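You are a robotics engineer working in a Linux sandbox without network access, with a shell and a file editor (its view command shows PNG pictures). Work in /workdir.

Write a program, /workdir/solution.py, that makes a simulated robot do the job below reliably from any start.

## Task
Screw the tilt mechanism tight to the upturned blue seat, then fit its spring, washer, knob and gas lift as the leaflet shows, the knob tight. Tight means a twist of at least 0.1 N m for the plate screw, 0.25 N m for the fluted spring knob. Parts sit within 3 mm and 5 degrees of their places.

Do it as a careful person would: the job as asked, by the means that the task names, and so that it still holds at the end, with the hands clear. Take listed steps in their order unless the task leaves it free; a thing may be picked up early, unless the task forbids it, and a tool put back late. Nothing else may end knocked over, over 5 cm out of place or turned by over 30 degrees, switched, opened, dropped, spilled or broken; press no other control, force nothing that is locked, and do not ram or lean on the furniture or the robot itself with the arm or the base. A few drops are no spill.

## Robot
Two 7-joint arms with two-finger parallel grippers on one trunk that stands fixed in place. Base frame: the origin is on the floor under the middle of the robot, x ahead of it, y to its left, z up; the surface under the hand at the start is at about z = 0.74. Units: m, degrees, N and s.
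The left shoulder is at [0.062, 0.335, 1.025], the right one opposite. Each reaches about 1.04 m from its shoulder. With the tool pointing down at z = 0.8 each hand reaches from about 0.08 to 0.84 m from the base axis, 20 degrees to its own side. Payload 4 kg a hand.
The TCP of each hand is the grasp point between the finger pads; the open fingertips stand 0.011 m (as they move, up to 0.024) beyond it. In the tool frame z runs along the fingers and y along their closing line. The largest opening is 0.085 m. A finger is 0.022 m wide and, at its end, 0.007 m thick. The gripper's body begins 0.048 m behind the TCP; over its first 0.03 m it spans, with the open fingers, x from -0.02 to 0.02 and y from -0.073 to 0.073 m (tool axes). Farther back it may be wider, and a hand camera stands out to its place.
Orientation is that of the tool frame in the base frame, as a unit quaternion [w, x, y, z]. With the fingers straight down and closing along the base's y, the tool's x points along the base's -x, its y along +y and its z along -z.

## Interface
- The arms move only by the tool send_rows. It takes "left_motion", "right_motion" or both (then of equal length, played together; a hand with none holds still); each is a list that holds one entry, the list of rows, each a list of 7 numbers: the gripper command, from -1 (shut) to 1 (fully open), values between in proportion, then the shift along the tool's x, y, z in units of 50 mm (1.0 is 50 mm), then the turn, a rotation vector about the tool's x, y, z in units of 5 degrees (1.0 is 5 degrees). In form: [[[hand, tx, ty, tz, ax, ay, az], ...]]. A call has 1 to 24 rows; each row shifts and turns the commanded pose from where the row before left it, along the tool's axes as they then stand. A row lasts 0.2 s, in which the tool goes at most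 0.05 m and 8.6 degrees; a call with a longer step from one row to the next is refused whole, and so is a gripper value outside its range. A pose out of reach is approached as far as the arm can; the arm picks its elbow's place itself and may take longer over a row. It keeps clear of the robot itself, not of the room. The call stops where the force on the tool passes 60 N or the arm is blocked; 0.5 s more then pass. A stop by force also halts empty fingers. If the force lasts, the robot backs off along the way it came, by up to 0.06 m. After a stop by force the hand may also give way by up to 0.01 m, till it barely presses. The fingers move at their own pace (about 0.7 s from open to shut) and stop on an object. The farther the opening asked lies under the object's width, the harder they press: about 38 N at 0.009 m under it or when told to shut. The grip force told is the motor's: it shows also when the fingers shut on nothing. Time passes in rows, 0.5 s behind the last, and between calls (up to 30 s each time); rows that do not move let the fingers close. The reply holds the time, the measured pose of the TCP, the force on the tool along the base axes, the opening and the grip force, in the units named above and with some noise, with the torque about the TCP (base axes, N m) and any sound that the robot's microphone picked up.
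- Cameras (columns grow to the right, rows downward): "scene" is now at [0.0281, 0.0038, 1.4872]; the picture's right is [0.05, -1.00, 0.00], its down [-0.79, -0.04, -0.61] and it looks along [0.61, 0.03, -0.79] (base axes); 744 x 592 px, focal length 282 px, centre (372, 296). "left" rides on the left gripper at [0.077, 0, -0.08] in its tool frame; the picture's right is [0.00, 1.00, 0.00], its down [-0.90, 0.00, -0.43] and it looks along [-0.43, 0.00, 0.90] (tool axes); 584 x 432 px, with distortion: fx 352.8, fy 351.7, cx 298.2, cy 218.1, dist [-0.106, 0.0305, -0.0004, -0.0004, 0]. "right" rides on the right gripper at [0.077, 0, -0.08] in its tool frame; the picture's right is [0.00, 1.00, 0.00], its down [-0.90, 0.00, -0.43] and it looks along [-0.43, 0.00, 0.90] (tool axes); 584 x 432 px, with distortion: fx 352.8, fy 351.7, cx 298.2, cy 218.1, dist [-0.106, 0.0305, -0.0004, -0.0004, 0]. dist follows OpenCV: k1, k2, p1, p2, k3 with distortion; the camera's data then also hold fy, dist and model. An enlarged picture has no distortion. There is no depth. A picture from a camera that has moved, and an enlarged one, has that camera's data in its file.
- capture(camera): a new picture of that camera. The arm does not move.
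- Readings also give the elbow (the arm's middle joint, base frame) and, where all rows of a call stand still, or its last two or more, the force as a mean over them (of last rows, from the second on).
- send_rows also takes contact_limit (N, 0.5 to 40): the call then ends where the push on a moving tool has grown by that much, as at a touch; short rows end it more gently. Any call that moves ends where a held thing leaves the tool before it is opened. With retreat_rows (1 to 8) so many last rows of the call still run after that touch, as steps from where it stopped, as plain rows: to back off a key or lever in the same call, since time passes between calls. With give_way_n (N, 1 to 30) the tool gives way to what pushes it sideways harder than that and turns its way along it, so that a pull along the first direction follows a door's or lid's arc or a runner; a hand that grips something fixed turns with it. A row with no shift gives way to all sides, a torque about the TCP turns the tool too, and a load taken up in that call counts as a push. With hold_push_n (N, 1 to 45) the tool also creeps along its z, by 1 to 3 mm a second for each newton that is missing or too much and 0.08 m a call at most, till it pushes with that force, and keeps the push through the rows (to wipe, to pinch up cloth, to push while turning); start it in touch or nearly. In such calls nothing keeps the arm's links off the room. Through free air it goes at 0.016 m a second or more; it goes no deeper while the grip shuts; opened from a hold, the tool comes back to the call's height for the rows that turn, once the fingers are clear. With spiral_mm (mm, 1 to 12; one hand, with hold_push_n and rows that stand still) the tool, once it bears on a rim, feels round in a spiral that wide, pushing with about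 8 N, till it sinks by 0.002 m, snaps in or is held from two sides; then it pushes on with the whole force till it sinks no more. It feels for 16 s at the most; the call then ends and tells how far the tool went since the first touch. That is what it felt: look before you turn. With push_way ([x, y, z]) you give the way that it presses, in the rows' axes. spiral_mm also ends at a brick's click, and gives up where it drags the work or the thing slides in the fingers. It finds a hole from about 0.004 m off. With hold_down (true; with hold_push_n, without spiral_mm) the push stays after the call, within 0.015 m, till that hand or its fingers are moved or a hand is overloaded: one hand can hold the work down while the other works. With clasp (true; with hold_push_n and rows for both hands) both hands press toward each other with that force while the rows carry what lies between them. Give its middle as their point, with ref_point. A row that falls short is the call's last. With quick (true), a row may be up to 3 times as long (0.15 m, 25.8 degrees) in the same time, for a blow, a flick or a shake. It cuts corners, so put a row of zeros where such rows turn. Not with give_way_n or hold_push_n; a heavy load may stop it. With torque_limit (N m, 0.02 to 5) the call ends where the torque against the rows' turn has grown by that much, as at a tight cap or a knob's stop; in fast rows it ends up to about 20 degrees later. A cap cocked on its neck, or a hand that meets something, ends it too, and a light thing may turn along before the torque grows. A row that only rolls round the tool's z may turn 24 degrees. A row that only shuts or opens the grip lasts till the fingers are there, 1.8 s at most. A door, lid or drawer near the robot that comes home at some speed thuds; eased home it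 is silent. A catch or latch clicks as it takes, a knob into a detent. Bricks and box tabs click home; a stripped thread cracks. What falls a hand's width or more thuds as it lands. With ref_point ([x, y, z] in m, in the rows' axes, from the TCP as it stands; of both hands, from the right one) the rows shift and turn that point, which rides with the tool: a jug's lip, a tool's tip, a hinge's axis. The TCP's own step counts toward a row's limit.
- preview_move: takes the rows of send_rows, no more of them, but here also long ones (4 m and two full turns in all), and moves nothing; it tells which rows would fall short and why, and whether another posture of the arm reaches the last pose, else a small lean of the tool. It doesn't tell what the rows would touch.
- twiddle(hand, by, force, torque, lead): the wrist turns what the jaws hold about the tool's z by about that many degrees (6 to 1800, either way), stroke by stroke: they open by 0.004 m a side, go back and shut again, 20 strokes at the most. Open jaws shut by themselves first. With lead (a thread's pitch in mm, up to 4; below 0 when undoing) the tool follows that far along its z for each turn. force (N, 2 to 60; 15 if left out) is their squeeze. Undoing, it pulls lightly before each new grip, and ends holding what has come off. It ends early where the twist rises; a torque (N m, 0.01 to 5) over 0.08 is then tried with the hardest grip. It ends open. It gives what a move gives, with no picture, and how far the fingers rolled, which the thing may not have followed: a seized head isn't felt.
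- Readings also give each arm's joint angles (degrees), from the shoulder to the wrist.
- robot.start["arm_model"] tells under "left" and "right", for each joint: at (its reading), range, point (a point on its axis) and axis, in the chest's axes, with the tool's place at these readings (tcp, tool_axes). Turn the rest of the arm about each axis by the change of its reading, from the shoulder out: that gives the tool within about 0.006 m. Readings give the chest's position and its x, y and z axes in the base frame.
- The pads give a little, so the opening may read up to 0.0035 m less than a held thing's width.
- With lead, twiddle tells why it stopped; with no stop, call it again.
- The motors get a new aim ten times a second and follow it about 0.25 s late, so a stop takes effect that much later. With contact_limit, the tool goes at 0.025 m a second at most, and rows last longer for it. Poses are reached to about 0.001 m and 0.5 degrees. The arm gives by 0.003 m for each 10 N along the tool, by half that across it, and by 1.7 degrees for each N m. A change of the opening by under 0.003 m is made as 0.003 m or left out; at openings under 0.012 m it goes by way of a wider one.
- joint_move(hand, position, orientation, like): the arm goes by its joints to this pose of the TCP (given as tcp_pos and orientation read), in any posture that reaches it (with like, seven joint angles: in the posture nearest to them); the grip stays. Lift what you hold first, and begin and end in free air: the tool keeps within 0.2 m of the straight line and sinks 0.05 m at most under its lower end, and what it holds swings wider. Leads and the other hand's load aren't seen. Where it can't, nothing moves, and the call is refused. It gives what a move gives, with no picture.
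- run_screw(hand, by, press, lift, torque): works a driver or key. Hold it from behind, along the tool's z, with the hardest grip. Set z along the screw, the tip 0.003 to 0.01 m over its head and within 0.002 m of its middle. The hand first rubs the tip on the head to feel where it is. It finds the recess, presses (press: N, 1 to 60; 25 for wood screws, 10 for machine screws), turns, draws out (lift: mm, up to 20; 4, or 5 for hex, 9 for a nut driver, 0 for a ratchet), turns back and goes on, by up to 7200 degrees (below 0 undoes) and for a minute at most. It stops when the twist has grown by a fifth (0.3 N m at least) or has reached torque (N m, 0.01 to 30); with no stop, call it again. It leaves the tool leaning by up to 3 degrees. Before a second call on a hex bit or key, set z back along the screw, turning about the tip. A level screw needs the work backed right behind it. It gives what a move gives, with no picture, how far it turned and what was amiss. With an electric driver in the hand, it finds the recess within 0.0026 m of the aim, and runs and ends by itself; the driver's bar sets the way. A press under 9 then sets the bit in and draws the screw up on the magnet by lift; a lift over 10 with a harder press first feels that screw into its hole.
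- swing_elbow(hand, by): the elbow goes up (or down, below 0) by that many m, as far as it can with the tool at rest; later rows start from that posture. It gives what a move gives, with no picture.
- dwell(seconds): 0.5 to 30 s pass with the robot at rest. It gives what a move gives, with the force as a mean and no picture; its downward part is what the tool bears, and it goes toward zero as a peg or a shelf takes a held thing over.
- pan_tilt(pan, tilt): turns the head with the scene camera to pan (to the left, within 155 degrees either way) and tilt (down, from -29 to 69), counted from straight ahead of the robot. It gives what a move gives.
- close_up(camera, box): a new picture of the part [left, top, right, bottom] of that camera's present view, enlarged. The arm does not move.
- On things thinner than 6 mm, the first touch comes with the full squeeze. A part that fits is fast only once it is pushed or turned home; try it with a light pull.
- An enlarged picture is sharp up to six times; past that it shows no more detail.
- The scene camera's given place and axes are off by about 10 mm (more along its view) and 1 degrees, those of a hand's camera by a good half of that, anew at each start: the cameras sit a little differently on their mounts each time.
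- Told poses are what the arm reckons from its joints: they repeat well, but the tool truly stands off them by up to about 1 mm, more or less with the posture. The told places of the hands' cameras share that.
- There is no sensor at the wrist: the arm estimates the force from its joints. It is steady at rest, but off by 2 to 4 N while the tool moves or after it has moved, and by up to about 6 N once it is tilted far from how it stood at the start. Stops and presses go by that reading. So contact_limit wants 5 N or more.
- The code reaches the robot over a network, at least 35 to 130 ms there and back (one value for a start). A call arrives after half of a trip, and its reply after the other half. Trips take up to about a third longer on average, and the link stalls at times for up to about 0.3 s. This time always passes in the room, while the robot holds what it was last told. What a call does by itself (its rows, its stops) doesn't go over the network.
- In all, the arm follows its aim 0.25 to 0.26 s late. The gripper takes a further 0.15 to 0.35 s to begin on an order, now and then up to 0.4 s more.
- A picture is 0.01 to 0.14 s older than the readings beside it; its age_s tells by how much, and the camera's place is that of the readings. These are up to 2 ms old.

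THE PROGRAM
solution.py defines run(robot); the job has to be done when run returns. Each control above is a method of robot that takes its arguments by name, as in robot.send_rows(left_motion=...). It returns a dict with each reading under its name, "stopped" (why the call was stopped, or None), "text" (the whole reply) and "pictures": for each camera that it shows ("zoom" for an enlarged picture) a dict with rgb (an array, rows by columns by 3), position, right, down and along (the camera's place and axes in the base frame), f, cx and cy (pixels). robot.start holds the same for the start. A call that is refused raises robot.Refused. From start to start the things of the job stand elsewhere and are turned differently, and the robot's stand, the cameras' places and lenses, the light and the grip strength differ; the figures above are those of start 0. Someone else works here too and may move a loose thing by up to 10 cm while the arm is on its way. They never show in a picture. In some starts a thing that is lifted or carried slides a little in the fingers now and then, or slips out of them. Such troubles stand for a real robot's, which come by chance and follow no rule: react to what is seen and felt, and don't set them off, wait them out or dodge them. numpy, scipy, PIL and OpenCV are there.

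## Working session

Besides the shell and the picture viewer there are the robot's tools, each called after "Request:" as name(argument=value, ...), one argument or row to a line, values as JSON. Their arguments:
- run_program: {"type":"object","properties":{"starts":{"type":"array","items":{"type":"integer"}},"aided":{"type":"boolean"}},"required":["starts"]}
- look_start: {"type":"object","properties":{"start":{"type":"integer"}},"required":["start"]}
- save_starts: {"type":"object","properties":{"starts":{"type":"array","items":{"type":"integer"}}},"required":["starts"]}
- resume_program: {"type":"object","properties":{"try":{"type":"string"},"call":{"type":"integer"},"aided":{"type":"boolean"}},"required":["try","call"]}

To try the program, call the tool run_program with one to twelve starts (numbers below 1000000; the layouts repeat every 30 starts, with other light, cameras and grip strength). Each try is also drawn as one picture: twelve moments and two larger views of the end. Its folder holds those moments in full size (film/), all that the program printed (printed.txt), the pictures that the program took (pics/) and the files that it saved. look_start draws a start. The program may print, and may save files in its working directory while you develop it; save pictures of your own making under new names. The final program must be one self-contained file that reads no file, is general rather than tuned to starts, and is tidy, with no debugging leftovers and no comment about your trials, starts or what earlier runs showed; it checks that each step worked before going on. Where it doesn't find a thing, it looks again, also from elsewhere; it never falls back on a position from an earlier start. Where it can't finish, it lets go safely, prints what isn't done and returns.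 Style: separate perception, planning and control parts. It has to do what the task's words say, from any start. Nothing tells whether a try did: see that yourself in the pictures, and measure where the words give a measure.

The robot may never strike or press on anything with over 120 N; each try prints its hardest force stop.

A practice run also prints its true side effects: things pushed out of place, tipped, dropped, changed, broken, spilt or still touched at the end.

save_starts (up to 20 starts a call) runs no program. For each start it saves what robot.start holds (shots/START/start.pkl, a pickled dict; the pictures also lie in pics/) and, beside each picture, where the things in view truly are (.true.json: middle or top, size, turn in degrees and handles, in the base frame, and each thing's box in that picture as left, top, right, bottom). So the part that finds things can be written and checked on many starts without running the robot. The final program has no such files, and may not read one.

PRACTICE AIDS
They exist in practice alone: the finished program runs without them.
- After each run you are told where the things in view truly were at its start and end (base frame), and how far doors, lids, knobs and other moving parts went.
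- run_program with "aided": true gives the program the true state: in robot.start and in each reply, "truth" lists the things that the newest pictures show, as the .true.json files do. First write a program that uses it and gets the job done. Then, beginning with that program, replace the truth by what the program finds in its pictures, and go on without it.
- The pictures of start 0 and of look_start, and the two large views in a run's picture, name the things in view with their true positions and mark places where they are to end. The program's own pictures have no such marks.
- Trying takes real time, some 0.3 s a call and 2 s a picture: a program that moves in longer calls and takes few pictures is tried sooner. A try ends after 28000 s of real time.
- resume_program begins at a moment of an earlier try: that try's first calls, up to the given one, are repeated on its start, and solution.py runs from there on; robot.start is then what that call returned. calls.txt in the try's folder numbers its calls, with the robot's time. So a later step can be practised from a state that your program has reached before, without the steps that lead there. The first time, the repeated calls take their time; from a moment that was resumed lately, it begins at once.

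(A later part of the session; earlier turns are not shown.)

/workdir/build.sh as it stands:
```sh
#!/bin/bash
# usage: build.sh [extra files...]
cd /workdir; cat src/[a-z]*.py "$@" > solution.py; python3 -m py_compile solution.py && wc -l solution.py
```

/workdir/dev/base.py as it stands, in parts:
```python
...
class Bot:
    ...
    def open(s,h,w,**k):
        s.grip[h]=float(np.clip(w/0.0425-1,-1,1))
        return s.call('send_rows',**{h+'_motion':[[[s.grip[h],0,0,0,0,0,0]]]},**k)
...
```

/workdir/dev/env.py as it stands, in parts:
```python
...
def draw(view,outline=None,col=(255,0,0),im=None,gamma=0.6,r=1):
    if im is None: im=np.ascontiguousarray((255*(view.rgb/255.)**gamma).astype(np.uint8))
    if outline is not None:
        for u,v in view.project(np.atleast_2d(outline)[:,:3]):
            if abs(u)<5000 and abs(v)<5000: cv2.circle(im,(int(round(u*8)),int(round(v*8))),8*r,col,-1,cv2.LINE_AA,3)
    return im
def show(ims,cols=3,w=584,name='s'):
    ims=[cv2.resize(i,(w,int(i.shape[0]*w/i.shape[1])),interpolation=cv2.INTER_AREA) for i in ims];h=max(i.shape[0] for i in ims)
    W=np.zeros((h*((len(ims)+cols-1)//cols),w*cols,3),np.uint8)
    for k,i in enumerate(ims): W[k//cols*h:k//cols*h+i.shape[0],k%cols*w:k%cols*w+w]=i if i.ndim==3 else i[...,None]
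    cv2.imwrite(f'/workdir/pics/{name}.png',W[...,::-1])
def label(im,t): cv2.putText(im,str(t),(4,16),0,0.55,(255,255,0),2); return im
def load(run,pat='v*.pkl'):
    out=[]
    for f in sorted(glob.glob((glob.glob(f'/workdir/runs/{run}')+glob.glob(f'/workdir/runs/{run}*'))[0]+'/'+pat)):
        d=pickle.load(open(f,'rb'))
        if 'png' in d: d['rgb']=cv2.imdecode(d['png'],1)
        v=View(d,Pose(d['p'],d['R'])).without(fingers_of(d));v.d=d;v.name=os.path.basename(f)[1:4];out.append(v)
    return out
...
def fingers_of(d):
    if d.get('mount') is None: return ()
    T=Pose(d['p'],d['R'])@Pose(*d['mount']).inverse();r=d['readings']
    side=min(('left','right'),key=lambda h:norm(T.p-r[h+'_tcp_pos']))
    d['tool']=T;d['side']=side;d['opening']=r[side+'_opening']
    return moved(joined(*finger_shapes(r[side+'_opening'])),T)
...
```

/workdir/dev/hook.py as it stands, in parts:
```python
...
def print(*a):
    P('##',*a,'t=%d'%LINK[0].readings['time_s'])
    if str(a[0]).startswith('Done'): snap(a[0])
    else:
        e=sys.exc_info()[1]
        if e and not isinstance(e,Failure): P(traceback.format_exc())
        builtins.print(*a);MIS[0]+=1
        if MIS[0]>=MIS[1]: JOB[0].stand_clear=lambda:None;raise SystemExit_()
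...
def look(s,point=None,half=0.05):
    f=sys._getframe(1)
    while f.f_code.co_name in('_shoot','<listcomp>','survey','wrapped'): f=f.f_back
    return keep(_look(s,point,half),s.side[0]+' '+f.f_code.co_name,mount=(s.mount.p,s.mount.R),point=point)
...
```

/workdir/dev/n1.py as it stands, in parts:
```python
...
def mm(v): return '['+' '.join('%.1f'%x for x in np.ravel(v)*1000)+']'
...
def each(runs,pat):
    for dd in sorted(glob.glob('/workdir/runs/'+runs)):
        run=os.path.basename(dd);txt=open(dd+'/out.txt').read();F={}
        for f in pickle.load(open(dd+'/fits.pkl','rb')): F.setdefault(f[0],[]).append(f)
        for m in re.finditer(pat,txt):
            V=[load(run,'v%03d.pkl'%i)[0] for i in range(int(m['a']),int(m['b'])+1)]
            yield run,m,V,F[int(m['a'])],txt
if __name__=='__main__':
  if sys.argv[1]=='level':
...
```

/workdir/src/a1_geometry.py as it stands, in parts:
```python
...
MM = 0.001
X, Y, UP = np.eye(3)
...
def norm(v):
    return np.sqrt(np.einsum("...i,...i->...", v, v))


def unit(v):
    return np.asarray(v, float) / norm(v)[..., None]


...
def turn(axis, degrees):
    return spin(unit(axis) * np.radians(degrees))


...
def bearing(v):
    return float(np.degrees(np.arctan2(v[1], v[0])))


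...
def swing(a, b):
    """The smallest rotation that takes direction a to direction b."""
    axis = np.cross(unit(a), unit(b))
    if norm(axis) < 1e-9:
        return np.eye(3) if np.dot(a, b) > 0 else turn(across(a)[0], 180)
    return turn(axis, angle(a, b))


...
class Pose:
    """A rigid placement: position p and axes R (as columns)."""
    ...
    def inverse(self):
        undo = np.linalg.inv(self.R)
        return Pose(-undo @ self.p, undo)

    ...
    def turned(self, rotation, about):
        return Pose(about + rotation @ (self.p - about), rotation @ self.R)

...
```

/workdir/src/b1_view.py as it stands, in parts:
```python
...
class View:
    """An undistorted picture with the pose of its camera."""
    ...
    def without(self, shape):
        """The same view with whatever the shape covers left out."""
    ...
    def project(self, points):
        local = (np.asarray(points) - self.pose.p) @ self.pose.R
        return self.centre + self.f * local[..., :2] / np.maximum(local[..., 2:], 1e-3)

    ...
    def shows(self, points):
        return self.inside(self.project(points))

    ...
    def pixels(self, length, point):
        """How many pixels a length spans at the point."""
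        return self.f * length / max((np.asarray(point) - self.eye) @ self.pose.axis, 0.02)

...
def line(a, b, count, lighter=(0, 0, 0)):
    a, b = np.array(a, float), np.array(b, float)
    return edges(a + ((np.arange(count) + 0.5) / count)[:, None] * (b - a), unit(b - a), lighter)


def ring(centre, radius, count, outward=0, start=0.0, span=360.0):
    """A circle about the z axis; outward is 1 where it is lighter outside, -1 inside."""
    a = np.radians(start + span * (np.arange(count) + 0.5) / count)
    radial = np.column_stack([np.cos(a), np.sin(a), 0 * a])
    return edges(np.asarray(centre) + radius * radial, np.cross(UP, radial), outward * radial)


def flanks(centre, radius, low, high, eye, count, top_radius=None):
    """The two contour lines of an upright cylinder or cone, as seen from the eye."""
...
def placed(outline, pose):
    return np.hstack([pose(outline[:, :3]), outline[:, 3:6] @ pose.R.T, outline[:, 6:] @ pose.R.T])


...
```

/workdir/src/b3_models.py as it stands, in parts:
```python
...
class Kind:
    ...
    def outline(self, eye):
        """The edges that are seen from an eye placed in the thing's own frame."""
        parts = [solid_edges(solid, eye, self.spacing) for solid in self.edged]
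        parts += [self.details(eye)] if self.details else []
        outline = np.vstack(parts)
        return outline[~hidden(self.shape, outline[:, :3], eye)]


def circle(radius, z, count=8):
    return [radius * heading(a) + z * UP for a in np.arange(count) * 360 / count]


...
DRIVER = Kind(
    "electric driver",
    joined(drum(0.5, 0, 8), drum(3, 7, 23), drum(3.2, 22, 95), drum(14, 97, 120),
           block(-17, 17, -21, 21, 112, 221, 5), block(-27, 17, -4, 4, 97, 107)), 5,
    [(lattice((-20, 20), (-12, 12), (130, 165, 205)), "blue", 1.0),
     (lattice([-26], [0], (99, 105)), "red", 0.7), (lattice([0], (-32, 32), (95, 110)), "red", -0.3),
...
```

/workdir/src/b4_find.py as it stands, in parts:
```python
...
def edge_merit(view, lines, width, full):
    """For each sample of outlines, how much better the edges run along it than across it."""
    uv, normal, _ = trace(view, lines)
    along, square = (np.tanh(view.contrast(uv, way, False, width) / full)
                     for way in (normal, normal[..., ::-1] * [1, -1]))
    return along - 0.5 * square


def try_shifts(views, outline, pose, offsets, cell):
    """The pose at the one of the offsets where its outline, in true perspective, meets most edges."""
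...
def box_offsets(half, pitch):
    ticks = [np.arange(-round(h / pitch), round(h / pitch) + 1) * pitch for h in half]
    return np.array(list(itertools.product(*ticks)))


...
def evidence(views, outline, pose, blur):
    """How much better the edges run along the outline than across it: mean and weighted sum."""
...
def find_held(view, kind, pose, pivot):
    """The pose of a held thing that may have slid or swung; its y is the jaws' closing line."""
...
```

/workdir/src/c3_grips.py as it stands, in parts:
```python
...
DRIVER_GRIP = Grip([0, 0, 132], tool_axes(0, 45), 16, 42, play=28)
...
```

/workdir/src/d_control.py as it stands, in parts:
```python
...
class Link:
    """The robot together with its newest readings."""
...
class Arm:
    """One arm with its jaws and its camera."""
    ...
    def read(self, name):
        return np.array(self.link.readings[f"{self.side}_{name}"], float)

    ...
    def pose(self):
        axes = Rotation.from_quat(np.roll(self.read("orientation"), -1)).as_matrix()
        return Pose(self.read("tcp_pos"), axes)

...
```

```bash
cd /workdir; cat > dev/n5.py <<'E'
exec(open('/workdir/dev/n1.py').read().split("if __name__")[0])
last=None
for run,m,V,F,txt in each(sys.argv[1],r'held electric driver v(?P<a>\d+)-(?P<b>\d+) foot (?P<f>\[.*?\]) turn (?P<t>\S+) q (?P<q>\S+)'):
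    d=V[0].d;T=d['tool'];tr={t['name']:t for t in d['truth']}
    c=tr.get('electric cross screwdriver');s=tr.get('electric cross screwdriver shaft')
    if run!=last: print(run);last=run;n=0
    n+=1
    if n>6: continue
    est=Pose(*F[0][3]);fr=Pose(T.p,turn(UP,bearing(T.axis)))
    if last=='044_start2' and n==1: print(c,s)
    print('  ',m['a'],m['q'],'centre in hand',mm(fr.inverse()(c['centre'])) if c else None,'tilt',c and c.get('tilt'),'shaft',s and mm(fr.inverse()(s['centre'])),'est foot',mm(fr.inverse()(est.p)),'est tilt %.1f'%est.tilt)
E
python3 dev/n5.py '044_start*' | cut -c1-400
```

```text
044_start11
   114 0.63 centre in hand [6.2 0.2 16.6] tilt 1 shaft [6.9 0.9 -87.4] est foot [7.3 0.7 -136.6] est tilt 1.1
   119 0.67 centre in hand [7.2 0.1 16.2] tilt 1 shaft [6.2 0.1 -87.8] est foot [6.3 0.0 -136.7] est tilt 0.7
   124 0.67 centre in hand [8.6 -0.3 16.3] tilt 1 shaft [6.4 -0.8 -87.7] est foot [4.9 0.2 -136.5] est tilt 0.1
   129 0.64 centre in hand [8.0 -0.4 13.0] tilt 1 shaft [5.7 -0.3 -91.0] est foot [3.7 -0.2 -138.5] est tilt 0.4
   132 0.66 centre in hand [8.4 0.3 12.1] tilt 2 shaft [4.4 -0.7 -90.9] est foot [2.4 -0.7 -138.4] est tilt 1.0
044_start16
   112 0.63 centre in hand [5.7 -0.5 16.0] tilt 0 shaft [5.7 -0.5 -88.0] est foot [6.7 -0.6 -137.1] est tilt 0.9
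   117 0.66 centre in hand [7.6 0.5 14.9] tilt 2 shaft [3.6 0.5 -89.1] est foot [3.1 -0.1 -136.9] est tilt 0.7
   122 0.64 centre in hand [8.1 0.2 14.6] tilt 3 shaft [3.1 0.2 -89.4] est foot [1.2 0.6 -136.5] est tilt 1.5
   129 0.63 centre in hand [8.9 -0.7 15.5] tilt 4 shaft [1.7 -0.2 -87.5] est foot [-0.5 0.8 -136.0] est tilt 2.3
   132 0.72 centre in hand [9.2 -0.2 15.8] tilt 5 shaft [0.2 0.5 -87.2] est foot [-4.6 -0.1 -135.6] est tilt 4.0
044_start2
{'name': 'electric cross screwdriver', 'centre': [0.651, 0.152, 0.976], 'size': [0.042, 0.042, 0.134], 'yaw': -74.0, 'tilt': 0, 'foot_top_z': [0.908, 1.043]} {'name': 'electric cross screwdriver shaft', 'centre': [0.651, 0.152, 0.872], 'moves': 'turns', 'axis': [-0.01, 0.0, 1.0], 'pivot': [0.652, 0.152, 0.823], 'now': -0.1, 'shut_open': [0.0, 360.0]}
   101 0.69 centre in hand [8.1 0.1 16.5] tilt 0 shaft [8.1 0.1 -87.5] est foot [8.2 0.4 -136.8] est tilt 1.5
   106 0.62 centre in hand [8.0 0.2 16.1] tilt 0 shaft [7.0 0.2 -87.9] est foot [6.7 -0.2 -136.7] est tilt 0.8
   111 0.62 centre in hand [8.6 0.5 15.8] tilt 1 shaft [7.6 0.5 -87.2] est foot [6.6 -0.5 -136.8] est tilt 0.8
   116 0.63 centre in hand [9.1 -0.6 15.2] tilt 2 shaft [6.2 0.2 -87.8] est foot [6.0 0.1 -136.8] est tilt 0.6
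   119 0.66 centre in hand [9.2 -0.7 16.4] tilt 1 shaft [6.2 0.2 -87.6] est foot [5.0 -0.0 -136.8] est tilt 0.3
044_start24
   279 0.61 centre in hand [6.5 -0.3 15.5] tilt 0 shaft [7.0 0.6 -88.5] est foot [6.2 0.7 -136.2] est tilt 0.9
   284 0.64 centre in hand [7.3 -0.1 15.8] tilt 1 shaft [5.3 0.9 -88.2] est foot [3.6 0.1 -136.0] est tilt 0.3
   289 0.67 centre in hand [6.9 -0.1 16.0] tilt 2 shaft [4.0 0.7 -88.0] est foot [2.2 0.5 -135.8] est tilt 0.9
   294 0.65 centre in hand [8.3 0.3 15.9] tilt 3 shaft [2.5 0.2 -87.1] est foot [-0.8 -0.4 -135.5] est tilt 2.2
044_start26
   125 0.69 centre in hand [5.8 0.1 15.6] tilt 1 shaft [6.8 -0.9 -88.4] est foot [6.3 -1.6 -136.6] est tilt 1.0
   130 0.64 centre in hand [7.6 0.7 15.4] tilt 1 shaft [5.6 0.7 -88.6] est foot [5.5 0.8 -136.6] est tilt 0.6
   135 0.66 centre in hand [7.4 -0.4 16.6] tilt 1 shaft [5.4 0.7 -87.4] est foot [4.3 0.5 -136.6] est tilt 0.3
   140 0.67 centre in hand [8.2 0.1 15.2] tilt 2 shaft [4.2 0.1 -87.8] est foot [3.0 0.6 -136.7] est tilt 0.7
   143 0.62 centre in hand [7.9 0.1 11.1] tilt 2 shaft [4.9 1.1 -92.9] est foot [2.6 1.2 -140.9] est tilt 0.9
044_start27
   1615 0.67 centre in hand [7.1 1.2 16.7] tilt 0 shaft [6.1 1.2 -87.3] est foot [6.9 0.6 -135.9] est tilt 0.9
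   1620 0.61 centre in hand [8.3 1.2 16.5] tilt 0 shaft [8.3 1.2 -87.5] est foot [8.2 -0.5 -135.7] est tilt 1.4
   1625 0.63 centre in hand [8.2 1.4 16.2] tilt 1 shaft [7.2 0.4 -87.8] est foot [7.2 -0.8 -135.7] est tilt 1.0
   1630 0.64 centre in hand [7.6 1.0 16.4] tilt 1 shaft [6.6 2.0 -87.6] est foot [7.0 0.1 -135.6] est tilt 0.8
   1633 0.71 centre in hand [9.2 0.8 16.6] tilt 2 shaft [6.2 -0.2 -87.4] est foot [3.9 -0.6 -135.6] est tilt 0.6
044_start28
   113 0.61 centre in hand [4.2 -0.6 16.3] tilt 0 shaft [3.5 -1.3 -87.7] est foot [2.0 -0.5 -137.0] est tilt 1.1
   118 0.61 centre in hand [6.3 0.9 15.8] tilt 2 shaft [2.3 1.9 -88.2] est foot [5.3 -0.3 -137.3] est tilt 0.4
   123 0.59 centre in hand [7.0 1.0 16.1] tilt 3 shaft [1.0 1.0 -87.9] est foot [-1.3 -0.7 -137.2] est tilt 2.5
   128 0.70 centre in hand [7.3 0.7 15.6] tilt 4 shaft [0.1 0.6 -88.4] est foot [-3.7 -0.6 -137.0] est tilt 3.5
   131 0.64 centre in hand [8.5 -0.1 16.1] tilt 6 shaft [-1.8 1.1 -86.9] est foot [-4.7 -0.3 -136.4] est tilt 4.0
044_start29
   122 0.55 centre in hand [6.1 -0.4 16.5] tilt 0 shaft [5.4 0.3 -87.5] est foot [6.0 0.5 -136.8] est tilt 0.6
   127 0.56 centre in hand [7.5 -0.2 16.8] tilt 3 shaft [3.5 -1.2 -87.2] est foot [10.0 -0.7 -133.8] est tilt 2.3
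   130 0.63 centre in hand [7.6 -0.4 16.5] tilt 3 shaft [2.6 -0.4 -87.5] est foot [9.4 -0.2 -133.8] est tilt 2.0
   133 0.63 centre in hand [8.4 -0.8 16.1] tilt 3 shaft [2.4 0.2 -86.9] est foot [8.5 0.3 -133.5] est tilt 1.7
   136 0.63 centre in hand [8.6 -0.3 17.2] tilt 3 shaft [2.6 -0.4 -86.8] est foot [10.8 0.7 -133.1] est tilt 2.7
   139 0.63 centre in hand [9.0 -0.7 17.1] tilt 5 shaft [1.0 0.3 -86.9] est foot [9.1 0.9 -132.7] est tilt 2.0
044_start31
   109 0.69 centre in hand [6.1 -0.2 16.4] tilt 1 shaft [6.1 1.8 -87.6] est foot [5.6 2.0 -136.0] est tilt 1.0
   112 0.60 centre in hand [8.8 -0.1 16.2] tilt 1 shaft [7.8 -0.1 -87.8] est foot [7.4 -1.1 -135.9] est tilt 1.3
   117 0.59 centre in hand [8.7 0.0 16.9] tilt 1 shaft [6.7 0.0 -87.1] est foot [7.8 -0.1 -136.1] est tilt 1.4
   122 0.60 centre in hand [8.6 -0.2 11.1] tilt 0 shaft [8.6 -0.2 -92.9] est foot [8.1 -0.1 -140.2] est tilt 1.6
   127 0.68 centre in hand [9.2 0.5 11.6] tilt 2 shaft [6.2 0.5 -92.4] est foot [5.0 -0.7 -140.0] est tilt 0.4
   130 0.69 centre in hand [9.1 0.2 11.1] tilt 2 shaft [5.1 0.1 -92.9] est foot [3.2 -0.4 -139.9] est tilt 0.5
044_start35
   97 0.63 centre in hand [5.2 0.3 17.3] tilt 0 shaft [5.9 1.0 -86.7] est foot [6.2 0.6 -135.3] est tilt 0.7
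   102 0.64 centre in hand [6.1 0.1 16.3] tilt 1 shaft [5.1 0.1 -87.7] est foot [5.6 -0.3 -135.3] est tilt 0.4
   107 0.61 centre in hand [6.8 -0.3 16.7] tilt 1 shaft [3.8 0.7 -87.3] est foot [3.0 0.8 -135.3] est tilt 0.8
   112 0.66 centre in hand [7.8 0.3 16.4] tilt 2 shaft [4.7 0.1 -87.6] est foot [2.5 -0.2 -135.1] est tilt 1.0
   115 0.67 centre in hand [7.9 -0.4 16.7] tilt 3 shaft [3.9 -0.5 -87.3] est foot [2.3 -0.3 -135.0] est tilt 1.1
044_start44
   130 0.67 centre in hand [5.3 0.8 17.1] tilt 0 shaft [4.8 -0.1 -86.9] est foot [5.3 -1.2 -136.3] est tilt 0.6
   135 0.63 centre in hand [5.4 0.0 16.8] tilt 2 shaft [2.4 0.0 -87.2] est foot [3.1 -0.6 -136.4] est tilt 0.5
   140 0.64 centre in hand [7.1 -0.1 17.0] tilt 3 shaft [2.1 0.9 -87.0] est foot [-0.2 0.4 -136.1] est tilt 1.9
   145 0.67 centre in hand [8.3 0.0 16.5] tilt 5 shaft [-0.7 1.0 -86.5] est foot [-3.4 0.1 -135.5] est tilt 3.3
   148 0.71 centre in hand [8.4 -0.4 17.6] tilt 5 shaft [-0.6 0.3 -86.4] est foot [-3.7 0.8 -135.2] est tilt 3.5
044_start6
   114 0.58 centre in hand [4.6 -0.5 17.9] tilt 0 shaft [4.6 0.9 -86.1] est foot [4.7 0.6 -135.8] est tilt 0.5
   119 0.60 centre in hand [6.3 -0.3 17.0] tilt 2 shaft [3.3 1.7 -87.0] est foot [4.6 1.4 -135.8] est tilt 0.7
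   124 0.53 centre in hand [7.4 -0.5 16.8] tilt 2 shaft [3.4 0.5 -87.2] est foot [3.6 0.5 -135.8] est tilt 0.2
   129 0.65 centre in hand [7.4 0.3 16.8] tilt 2 shaft [3.3 0.3 -87.2] est foot [2.8 0.5 -135.9] est tilt 0.4
   132 0.65 centre in hand [8.2 -0.2 16.8] tilt 3 shaft [2.2 0.7 -86.2] est foot [1.5 -0.0 -135.9] est tilt 0.9
```

```bash
cd /workdir; cat > dev/x1.py <<'E'
import pickle
def run(robot):
    link=Link(robot);arm=Arm(link,'right',robot.start['arm_model']['right'] if 'arm_model' in robot.start else pickle.load(open('/workdir/shots/0/start.pkl','rb'))['arm_model']['right'])
    fr=Pose(arm.pose.p,turn(UP,bearing(arm.pose.axis)))
    out=[]
    for half in (0.02,0.035):
        v=arm.look(fr(np.array([2,0,-125])*MM),half)
        cv2.imwrite('tip%d.png'%(half*1000),v.rgb.astype(np.uint8)[...,::-1])
E
./build.sh dev/x1.py; grep -n "close_up" runs/044_start29/calls.txt | awk '$0>0' | sed -n '125,135p' | cut -c1-120; grep -n "hold_push" runs/044_start29/calls.txt | head -5 | cut -c1-150
```

```text
2642 solution.py
899:899 1112.6 s close_up
909:909 1127.2 s close_up
911:911 1128.8 s close_up
916:916 1132.5 s close_up
930:930 1149.6 s close_up
935:935 1153.0 s close_up
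936:936 1153.4 s close_up
954:954 1174.0 s close_up
959:959 1177.2 s close_up
965:965 1183.0 s close_up
967:967 1184.2 s close_up
```

```bash
cd /workdir; cat > dev/n6.py <<'E'
exec(open('/workdir/dev/n1.py').read().split("if __name__")[0])
ims=[]
for run,m,V,F,txt in each(sys.argv[1],r'held electric driver v(?P<a>\d+)-(?P<b>\d+) foot (?P<f>\[.*?\]) turn (?P<t>\S+) q (?P<q>\S+)'):
    v=V[0];est=Pose(*F[0][3]);u=v.project(est.p[None])[0].round().astype(int)
    if run=='044_start29' and int(m['a'])>133: continue
    im=draw(v);x0,y0=max(u[0]-25,0),max(u[1]-30,0)
    c=cv2.resize(im[y0:y0+100,x0:x0+50],None,fx=3,fy=3,interpolation=cv2.INTER_CUBIC);cv2.circle(c,(int((u[0]-x0)*3+12),int((u[1]-y0)*3)),2,(255,0,0),-1)
    ims.append(label(c,run[9:]+' '+m['a']))
print(len(ims),v.rgb.shape,v.f)
show(ims[:48],12,150)
E
python3 dev/n6.py '044_start*'
```

```text
59 (436, 584, 3) 322.6
```

View /workdir/pics/s.png

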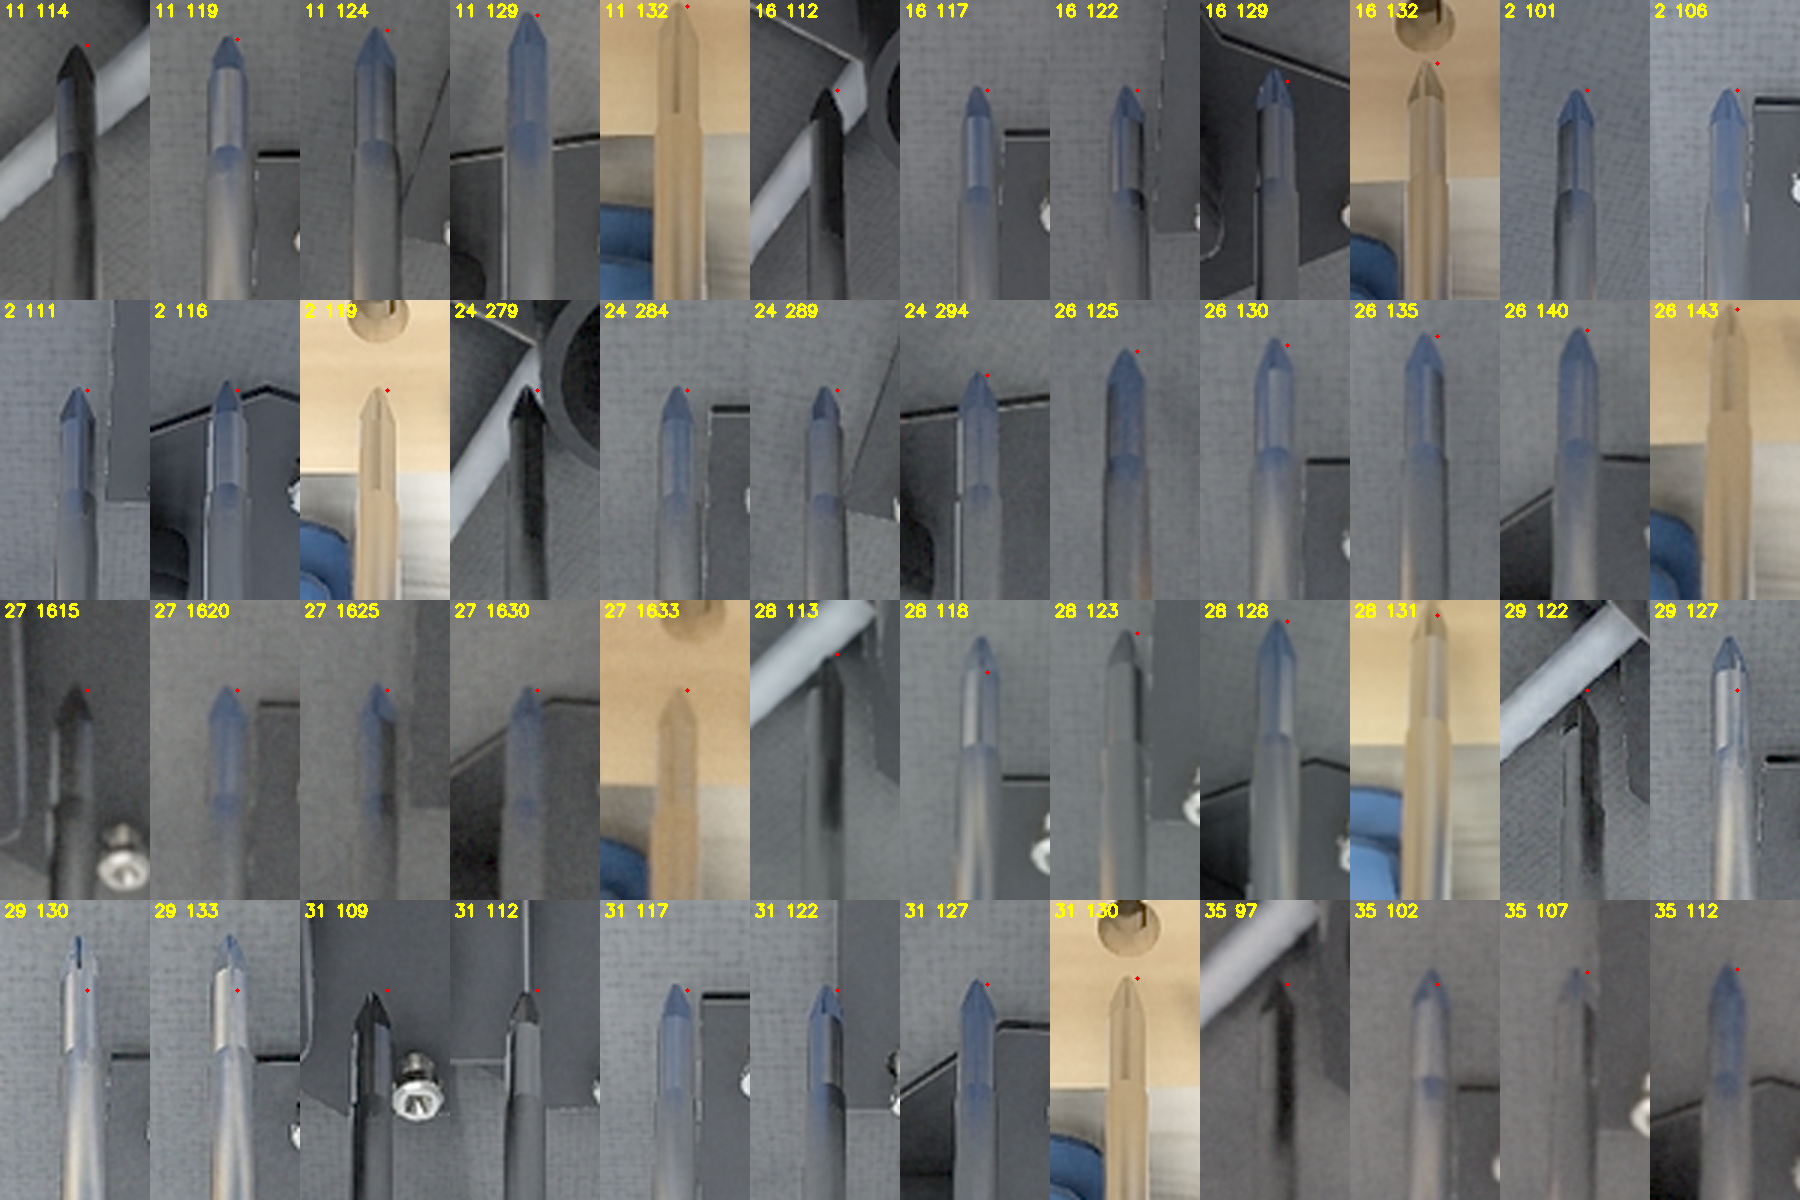

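```bash
cd /workdir; grep -n "def flanks" -A14 src/*.py | head -40; grep -n "def ring" -A12 src/*.py; grep -n "def fit_outline" -A40 src/b1_view.py; cat > dev/n7.py <<'E'
exec(open('/workdir/dev/n1.py').read().split("if __name__")[0])
C=[]
for pat in ('034_start*','039_start*','044_start*'):
  try:
    for run,m,V,F,txt in each(pat,r'held electric driver v(?P<a>\d+)-(?P<b>\d+) foot (?P<f>\[.*?\]) turn (?P<t>\S+) q (?P<q>\S+)'):
        d=V[0].d;tr={t['name']:t for t in d['truth']};s=tr.get('electric cross screwdriver shaft')
        if run=='044_start29' and int(m['a'])>140 or not s: continue
        C.append((run,m['a'],d,F[0][2],F[0][3],np.array(s['pivot'])))
  except Exception as e: print(pat,e)
pickle.dump(C,open('/tmp/drv.pkl','wb'));print(len(C))
E
python3 dev/n7.py
```

```text
src/b1_view.py:163:def flanks(centre, radius, low, high, eye, count, top_radius=None):
src/b1_view.py-164-    """The two contour lines of an upright cylinder or cone, as seen from the eye."""
src/b1_view.py-165-    top_radius = radius if top_radius is None else top_radius
src/b1_view.py-166-    offset = (eye - centre) * [1, 1, 0]
src/b1_view.py-167-    at_eye = radius + (top_radius - radius) * (eye[2] - low) / (high - low)
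src/b1_view.py-168-    half = np.degrees(np.arccos(np.clip(at_eye / max(norm(offset), 1e-6), -1, 1)))
src/b1_view.py-169-    sides = [heading(bearing(offset) + s * half) for s in (1, -1)]
src/b1_view.py-170-    return np.vstack([line(level(centre + radius * side, low),
src/b1_view.py-171-                           level(centre + top_radius * side, high), count) for side in sides])
src/b1_view.py-172-
src/b1_view.py-173-
src/b1_view.py-174-def solid_edges(solid, eye, spacing):
src/b1_view.py-175-    """The rims and contour lines of one upright solid, hidden ones included."""
src/b1_view.py-176-    middle, half, rounding = solid[:3], solid[12:15], solid[15]
src/b1_view.py-177-    low, high = middle[2] - half[2], middle[2] + half[2]
src/b1_view.py:156:def ring(centre, radius, count, outward=0, start=0.0, span=360.0):
src/b1_view.py-157-    """A circle about the z axis; outward is 1 where it is lighter outside, -1 inside."""
src/b1_view.py-158-    a = np.radians(start + span * (np.arange(count) + 0.5) / count)
src/b1_view.py-159-    radial = np.column_stack([np.cos(a), np.sin(a), 0 * a])
src/b1_view.py-160-    return edges(np.asarray(centre) + radius * radial, np.cross(UP, radial), outward * radial)
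src/b1_view.py-161-
src/b1_view.py-162-
src/b1_view.py-163-def flanks(centre, radius, low, high, eye, count, top_radius=None):
src/b1_view.py-164-    """The two contour lines of an upright cylinder or cone, as seen from the eye."""
src/b1_view.py-165-    top_radius = radius if top_radius is None else top_radius
src/b1_view.py-166-    offset = (eye - centre) * [1, 1, 0]
src/b1_view.py-167-    at_eye = radius + (top_radius - radius) * (eye[2] - low) / (high - low)
src/b1_view.py-168-    half = np.degrees(np.arccos(np.clip(at_eye / max(norm(offset), 1e-6), -1, 1)))
226:def fit_outline(views, model, x, spread, reaches, full=0.25):
227-    """Moves the parameters x until model(x, view) lies on the pictures' edges.
228-
229-    spread is how far each parameter may plausibly be off, reaches the search widths in metres.
230-    Returns the parameters and the share of the samples in view that ended on an edge.
231-    """
232-    guess, x, spread = np.array(x, float), np.array(x, float), np.array(spread, float)
233-    for reach in reaches:
234-        found = []
235-        for view in views:
236-            outline = model(x, view)
237-            width = max(view.pixels(reach, view.middle_of(outline[:, :3])), 2.0)
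238-            found.append((view, width, *nearest_edges(view, outline, width, full)))
239-
240-        def misses(x):
241-            return [((view.project(model(x, view)[:, :3]) - uv) * normal).sum(1) / (0.25 * width)
242-                    for view, width, uv, normal, _ in found]
243-
244-        weights = np.concatenate([item[4] for item in found])
245-        for _ in range(3):
246-            miss = np.concatenate(misses(x))
247-            slope = np.column_stack([(np.concatenate(misses(x + 1e-3 * step)) - miss) / 1e-3
248-                                     for step in np.diag(spread)])
249-            w = weights / (1 + miss ** 2)
250-            x = x - spread * np.linalg.solve(slope.T * w @ slope + np.eye(len(x)),
251-                                             slope.T @ (w * miss) + (x - guess) / spread)
252-    seen = np.concatenate([view.shows(model(x, view)[:, :3]) for view in views])
253-    hit = (np.abs(np.concatenate(misses(x))) < 1.5) & (weights > 0.2)
254-    return x, float((hit & seen).sum() / max(seen.sum(), 0.4 * len(seen)))
255-
184
```

```bash
cd /workdir; cat > dev/n8.py <<'E'
exec(open('/workdir/dev/n1.py').read().split("if __name__")[0])
C=pickle.load(open('/tmp/drv.pkl','rb'))
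def mk(d):
    d['rgb']=cv2.imdecode(d['png'],1);return View(d,Pose(d['p'],d['R'])).without(fingers_of(d))
def score(fn,tag,perturb=0):
    E=[];bad=[];t=time.time()
    for run,a,d,g,old,tip in C:
        v=mk(d);g=Pose(*g)
        if perturb: g=g.turned(turn(g.R[:,1],perturb),g(DRIVER_GRIP.pivot))
        p,q=fn(v,g,old) ;fr=turn(UP,bearing(d['tool'].axis));e=(p.p-tip)@fr*1000;E.append(e)
        if norm(e[:2])>2.6: bad.append('%s/%s %.0f,%.0f,%.0f q%.2f'%(run.replace('_start','.'),a,*e,q))
    E=np.array(E);print(tag,'mean',E.mean(0).round(2),'sd',E.std(0).round(2),'bad',len(bad),bad[:12],'%.2fs'%((time.time()-t)/len(C)),flush=True)
if __name__=='__main__':
  score(lambda v,g,old:(Pose(*old),0),'old')
  for n,arc in eval(sys.argv[1]):
    DRIVER.details=lambda eye:np.vstack([flanks(np.zeros(3),0.9*MM,0.3*MM,6.5*MM,eye,n,2.9*MM),ring(22.5*MM*UP,3.3*MM,arc,0,bearing(eye)-60,120)])
    score(lambda v,g,old:find_held(v,DRIVER,g,DRIVER_GRIP.pivot),(n,arc))
E
(python3 dev/n8.py "[(24,0)]" & python3 dev/n8.py "[(24,16)]" ; wait)
```

```text
old mean [ 0.74 -0.32  1.04] sd [7.3  0.79 4.13] bad 30 ['034.20/171 -8,-1,41 q0.00', '034.20/176 93,0,-36 q0.00', '034.5/143 10,0,4 q0.00', '034.5/146 9,-0,3 q0.00', '034.5/149 9,-1,4 q0.00', '034.9/136 -2,1,3 q0.00', '039.15/157 -5,-5,0 q0.00', '039.18/127 2,1,-0 q0.00', '039.21/101 -3,-4,1 q0.00', '039.21/110 5,-2,-0 q0.00', '039.21/130 4,-3,-1 q0.00', '039.21/135 1,-3,-1 q0.00'] 0.01s
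old mean [ 0.74 -0.32  1.04] sd [7.3  0.79 4.13] bad 30 ['034.20/171 -8,-1,41 q0.00', '034.20/176 93,0,-36 q0.00', '034.5/143 10,0,4 q0.00', '034.5/146 9,-0,3 q0.00', '034.5/149 9,-1,4 q0.00', '034.9/136 -2,1,3 q0.00', '039.15/157 -5,-5,0 q0.00', '039.18/127 2,1,-0 q0.00', '039.21/101 -3,-4,1 q0.00', '039.21/110 5,-2,-0 q0.00', '039.21/130 4,-3,-1 q0.00', '039.21/135 1,-3,-1 q0.00'] 0.01s
(24, 16) mean [ 0.66 -0.26  0.48] sd [6.78 0.8  8.85] bad 27 ['034.20/171 -4,-0,6 q0.63', '034.20/176 87,-1,-118 q0.28', '034.5/143 -3,0,5 q0.57', '034.5/146 8,0,3 q0.59', '034.5/149 9,-0,4 q0.58', '034.9/141 -3,0,3 q0.54', '039.15/157 -5,-5,0 q0.38', '039.16/155 -3,1,4 q0.58', '039.21/101 -2,-3,2 q0.52', '039.21/110 5,-2,-0 q0.58', '039.21/130 3,-3,-1 q0.56', '039.21/135 1,-3,-1 q0.64'] 0.29s
(24, 0) mean [ 0.63 -0.27  0.41] sd [6.82 0.78 8.82] bad 23 ['034.16/130 -8,0,1 q0.49', '034.20/171 -4,-0,6 q0.64', '034.20/176 87,-1,-118 q0.29', '034.5/146 8,0,3 q0.63', '034.5/149 9,-0,4 q0.63', '039.15/157 -6,-5,0 q0.41', '039.21/101 -2,-3,2 q0.56', '039.21/110 5,-2,-0 q0.61', '039.21/130 1,-3,-1 q0.62', '039.21/135 1,-3,-1 q0.69', '039.6/180 -3,-1,1 q0.53', '039.6/237 -3,-1,1 q0.57'] 0.29s
```

```bash
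cd /workdir; sed -n 1,155p src/b1_view.py | grep -n "def contrast" -A22; grep -n "def trace" -A14 src/b1_view.py; cat > dev/n9.py <<'E'
exec(open('/workdir/dev/n8.py').read().split("if __name__")[0])
C=[c for c in C if c[0]!='034_start20' or int(c[1])<170]
def bit(eye):
    return np.vstack([flanks(np.zeros(3),0.9*MM,0.3*MM,6.5*MM,eye,12,2.9*MM),flanks(np.zeros(3),3*MM,8*MM,20*MM,eye,6)])
def beyond(eye): return flanks(np.zeros(3),3*MM,-8*MM,2.5*MM,eye,6)
def step(eye): return ring(22.5*MM*UP,3.3*MM,8,0,bearing(eye)-60,120)
def land(v,g):
    piv=g(DRIVER_GRIP.pivot);eye=g.inverse()(v.eye)
    way=unit(np.cross(g.R[:,1],g.p-v.eye))
    al=np.arange(-30,31)*0.4*MM;sd=np.arange(-8,9)*0.35*MM
    off=al[:,None,None]*way+sd[None,:,None]*g.R[:,1]
    w=v.pixels(0.4*MM,g.p);out=[]
    for f in (bit,beyond,step):
        L=placed(f(eye),g)+np.pad(off.reshape(-1,3),((0,0),(0,6)))[:,None]
        m=edge_merit(v,L,w,0.12).reshape(61,17,-1)
        out+=[m[...,:24].sum(-1),m[...,24:].sum(-1)] if f is bit else [m.sum(-1)]
    return off,np.array(out)
D=[]
for run,a,d,g,old,tip in C:
    v=mk(d);g=Pose(*g)
    t=Pose(tip,g.R);off,o=land(v,t)
    D.append((run,a,o,v.shows(tip[None])[0]))
pickle.dump(D,open('/tmp/land.pkl','wb'))
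for w in ([1,0,0,0],[1,1,0,0],[1,1,1,0],[1,1,2,0],[1,1,1,1],[1,1,2,2],[1,2,2,2],[0,1,1,1]):
    R=[]
    for run,a,o,ok in D:
        s=o[0]*w[0]+o[1]*w[1]-o[2]*w[2]+o[3]*w[3];i,j=np.unravel_index(s.argmax(),s.shape);R.append(((i-30)*.4,(j-8)*.35))
    R=np.array(R);b=np.abs(R[:,0]-np.median(R[:,0]))>2.2
    print(w,np.median(R,0),R[~b].std(0).round(2),b.sum(),[D[k][0].replace('_start','.')+'/'+D[k][1]+':%.0f'%R[k,0] for k in np.flatnonzero(b)][:10])
E
python3 dev/n9.py
```

```text
95:    def contrast(self, uv, normal, signed, blur):
96-        """The step in log colour along the normals; signed ones count only dark to light."""
97-        gx, gy = self.slopes(blur)
98-        step = sample(gx, uv) * normal[..., :1] + sample(gy, uv) * normal[..., 1:]
99-        return np.where(signed, np.maximum(step[..., 0], 0), norm(step)) * self.inside(uv)
100-
101-    def weave(self, points):
102-        """The faint variations of brightness, as of cloth, at the points; nought out of view."""
103-        grain = self.pixels(0.3 * MM, points.reshape(-1, 3).mean(0))
104-        fine, coarse = (cv2.GaussianBlur(self.tone[..., 0], (0, 0), k * grain) for k in (1, 3))
105-        uv = self.project(points)
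106-        return sample(np.clip(fine - coarse, -0.02, 0.02), uv) * self.inside(uv)
107-
108-    def feature(self, name, point):
109-        """From 0 to 1 for each pixel, how much it looks as the name says."""
110-        if name not in self._features:
111-            self._features[name] = self._metal(point) if name == "metal" else self._colour(name)
112-        return self._features[name]
113-
114-    def of_feature(self, name, point):
115-        """The same view with one feature for a picture."""
116-        view = copy.copy(self)
117-        view.tone, view._slopes = np.dstack([0.3 * self.feature(name, point)] * 3), {}
195:def trace(view, outline):
196-    """An outline in the picture: places, normals toward the lighter side, and which are signed."""
197-    points = outline[..., :3]
198-    uv = view.project(points)
199-    tangent = view.project(points + 1e-4 * outline[..., 3:6]) - uv
200-    normal = tangent[..., ::-1] * [1, -1] / np.maximum(norm(tangent), 1e-9)[..., None]
201-    side = ((view.project(points + 1e-4 * outline[..., 6:]) - uv) * normal).sum(-1)
202-    return uv, normal * np.where(side < 0, -1, 1)[..., None], outline[..., 6:].any(-1)
203-
204-
205-def support(view, outline, blur, full=0.25):
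206-    """From 0 to 1, how well the picture's edges bear out outlines (any leading shape)."""
207-    return np.tanh(view.contrast(*trace(view, outline), blur) / full).mean(-1)
208-
209-Traceback (most recent call last):
  File "/workdir/dev/n9.py", line 1, in <module>
    exec(open('/workdir/dev/n8.py').read().split("if __name__")[0])
    ~~~~^^^^^^^^^^^^^^^^^^^^^^^^^^^^^^^^^^^^^^^^^^^^^^^^^^^^^^^^^^^
  File "<string>", line 1
    exec(open('/workdir/dev/n1.py').read().split("
                                                 ^
SyntaxError: unterminated string literal (detected at line 1)
```

```bash
cd /workdir; python3 - <<'E'
s=open('dev/n1.py').read().split("if __name__")[0];open('dev/lib1.py','w').write(s)
s=open('dev/n8.py').read().split("\nif __name__")[0].split('\n',1)[1];open('dev/lib8.py','w').write("exec(open('/workdir/dev/lib1.py').read())\n"+s+'\n')
s=open('dev/n9.py').read().split('\n',1)[1];open('dev/n9.py','w').write("exec(open('/workdir/dev/lib8.py').read())\n"+s)
E
python3 dev/n9.py
```

```text
[1, 0, 0, 0] [-0.4  0. ] [0.66 0.7 ] 5 ['039.18/127:-12', '039.21/101:2', '039.6/237:-4', '044.24/279:2', '044.28/113:-4']
[1, 1, 0, 0] [-0.4  0. ] [0.67 0.68] 7 ['039.18/127:-12', '039.21/101:2', '039.6/186:-12', '039.6/228:-10', '039.6/237:-12', '039.6/246:-11', '044.29/130:-12']
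[1, 1, 1, 0] [-0.4  0. ] [0.64 0.67] 4 ['039.18/127:-12', '039.21/101:2', '039.6/237:-5', '044.24/279:2']
[1, 1, 2, 0] [-0.4   -0.175] [0.64 0.67] 5 ['039.18/127:-12', '039.21/101:2', '039.6/228:11', '039.6/237:-5', '044.24/279:2']
[1, 1, 1, 1] [-0.4  0. ] [0.75 0.69] 6 ['039.18/127:-11', '039.21/101:2', '039.6/186:-4', '039.6/237:-6', '039.6/246:-7', '044.24/279:2']
[1, 1, 2, 2] [-0.8  0. ] [0.85 0.75] 15 ['039.18/127:8', '039.21/101:2', '039.6/186:-3', '039.6/195:11', '039.6/228:9', '039.6/231:8', '039.6/234:8', '039.6/237:8', '039.6/240:8', '039.6/246:-7']
[1, 2, 2, 2] [-0.8  0. ] [0.84 0.73] 12 ['039.18/127:-11', '039.21/101:2', '039.6/186:-5', '039.6/195:-12', '039.6/228:9', '039.6/234:8', '039.6/237:8', '039.6/246:-7', '039.6/252:11', '039.6/258:8']
[0, 1, 1, 1] [-1.2  -0.35] [0.8 0.8] 55 ['034.13/170:12', '034.13/180:11', '034.16/130:1', '034.20/148:9', '034.5/135:12', '034.5/138:11', '034.5/149:1', '034.5/159:2', '039.10/123:2', '039.12/114:9']
```

```bash
cd /workdir; cat > dev/n10.py <<'E'
exec(open('/workdir/dev/lib8.py').read())
C=[c for c in C if c[0]!='034_start20' or int(c[1])<170]
def bit(eye): return flanks(np.zeros(3),0.9*MM,0.3*MM,6.5*MM,eye,12,2.9*MM)
def bit2(eye): return np.vstack([bit(eye),flanks(np.zeros(3),3*MM,8*MM,20*MM,eye,3)])
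def find_bit(view,pose,pivot,body,b=bit,cell=0.9):
    pivot=pose(pivot)
    for half in (0.014,0.004):
        pose=try_shifts([view],body,pose,np.arange(-14,15)[:,None]*0.5*MM*pose.axis,1.2*MM)
        tip=try_shifts([view],b,pose,box_offsets([half,0.003,0],0.4*MM)@pose.R.T,cell*MM)
        pose=pose.turned(swing(pose.p-pivot,tip.p-pivot),pivot)
    return pose,evidence([view],b,pose,0.4*MM)[0]
def body1(eye):
    w=DRIVER.outline(eye);return w[(w[:,2]>0.09)&(np.abs(w[:,5])<0.5)]
def body2(eye): return line(np.array([-17,-15,112])*MM,np.array([-17,15,112])*MM,12)
P=DRIVER_GRIP.pivot
if sys.argv[1]=='a':
    score(lambda v,g,old:(Pose(*old),0),'old')
    score(lambda v,g,old:find_bit(v,g,P,body1),'b1')
    score(lambda v,g,old:find_bit(v,g,P,body1,bit2),'b1 bit2')
else:
    score(lambda v,g,old:find_bit(v,g,P,body2),'b2')
    score(lambda v,g,old:find_bit(v,g,P,body2,bit2,1.2),'b2 bit2 1.2')
E
grep -n "def swing" -A6 src/a1_geometry.py; python3 dev/n10.py a & python3 dev/n10.py b; wait
```

```text
62:def swing(a, b):
63-    """The smallest rotation that takes direction a to direction b."""
64-    axis = np.cross(unit(a), unit(b))
65-    if norm(axis) < 1e-9:
66-        return np.eye(3) if np.dot(a, b) > 0 else turn(across(a)[0], 180)
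67-    return turn(axis, angle(a, b))
68-
old mean [ 0.27 -0.32  1.02] sd [2.51 0.79 0.99] bad 28 ['034.5/143 10,0,4 q0.00', '034.5/146 9,-0,3 q0.00', '034.5/149 9,-1,4 q0.00', '034.9/136 -2,1,3 q0.00', '039.15/157 -5,-5,0 q0.00', '039.18/127 2,1,-0 q0.00', '039.21/101 -3,-4,1 q0.00', '039.21/110 5,-2,-0 q0.00', '039.21/130 4,-3,-1 q0.00', '039.21/135 1,-3,-1 q0.00', '039.6/180 -3,-1,1 q0.00', '039.6/183 -3,-0,1 q0.00'] 0.01s
b2 mean [-1.28 -0.21  2.57] sd [2.96 0.8  0.93] bad 37 ['034.13/175 -3,1,3 q0.80', '034.22/123 -3,-0,3 q0.80', '034.25/121 -3,-0,3 q0.80', '034.5/146 -3,0,3 q0.64', '034.5/149 -3,-0,3 q0.84', '034.5/154 -3,-0,5 q0.86', '034.5/159 -3,1,5 q0.85', '034.9/136 -3,2,3 q0.83', '034.9/141 -3,0,2 q0.76', '034.9/146 -4,-0,3 q0.79', '034.9/151 -3,0,3 q0.76', '034.9/154 -3,-0,3 q0.82'] 0.04s
b1 mean [-0.5  -0.21  1.66] sd [2.99 0.81 1.18] bad 19 ['034.13/175 -2,1,2 q0.80', '034.5/146 -3,0,3 q0.64', '034.5/149 -3,-0,3 q0.84', '034.5/159 -3,1,4 q0.85', '034.9/136 -2,2,2 q0.83', '034.9/146 -4,-0,3 q0.78', '034.9/151 -3,0,3 q0.76', '034.9/154 -3,-0,2 q0.83', '039.16/155 -3,0,3 q0.84', '039.18/127 16,2,3 q0.60', '039.21/101 -1,-4,-0 q0.73', '039.21/130 2,-3,-3 q0.83'] 0.05s
b2 bit2 1.2 mean [-0.64 -0.21  2.64] sd [4.57 0.84 1.07] bad 43 ['034.13/175 -3,1,3 q0.76', '034.20/148 -3,-0,4 q0.75', '034.25/121 -3,-0,3 q0.78', '034.5/146 20,1,6 q0.62', '034.5/149 -3,-1,3 q0.83', '034.5/154 -3,-0,5 q0.87', '034.5/159 -3,1,5 q0.85', '034.9/136 -3,2,3 q0.78', '034.9/141 -3,0,2 q0.72', '034.9/146 -4,-0,3 q0.76', '034.9/151 -3,0,3 q0.78', '034.9/154 -3,-0,3 q0.82'] 0.05s
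b1 bit2 mean [ 0.04 -0.22  1.75] sd [4.42 0.87 1.31] bad 21 ['034.13/175 -2,1,2 q0.77', '034.5/146 21,1,6 q0.62', '034.5/149 -3,-1,3 q0.83', '034.5/159 -3,1,4 q0.84', '034.9/136 -3,2,2 q0.78', '034.9/146 -4,-0,3 q0.76', '034.9/151 -3,0,3 q0.78', '034.9/154 -3,-0,2 q0.82', '039.18/127 15,2,3 q0.63', '039.21/101 -2,-3,-0 q0.73', '039.21/130 2,-3,-3 q0.78', '039.21/135 1,-3,-1 q0.82'] 0.06s
```

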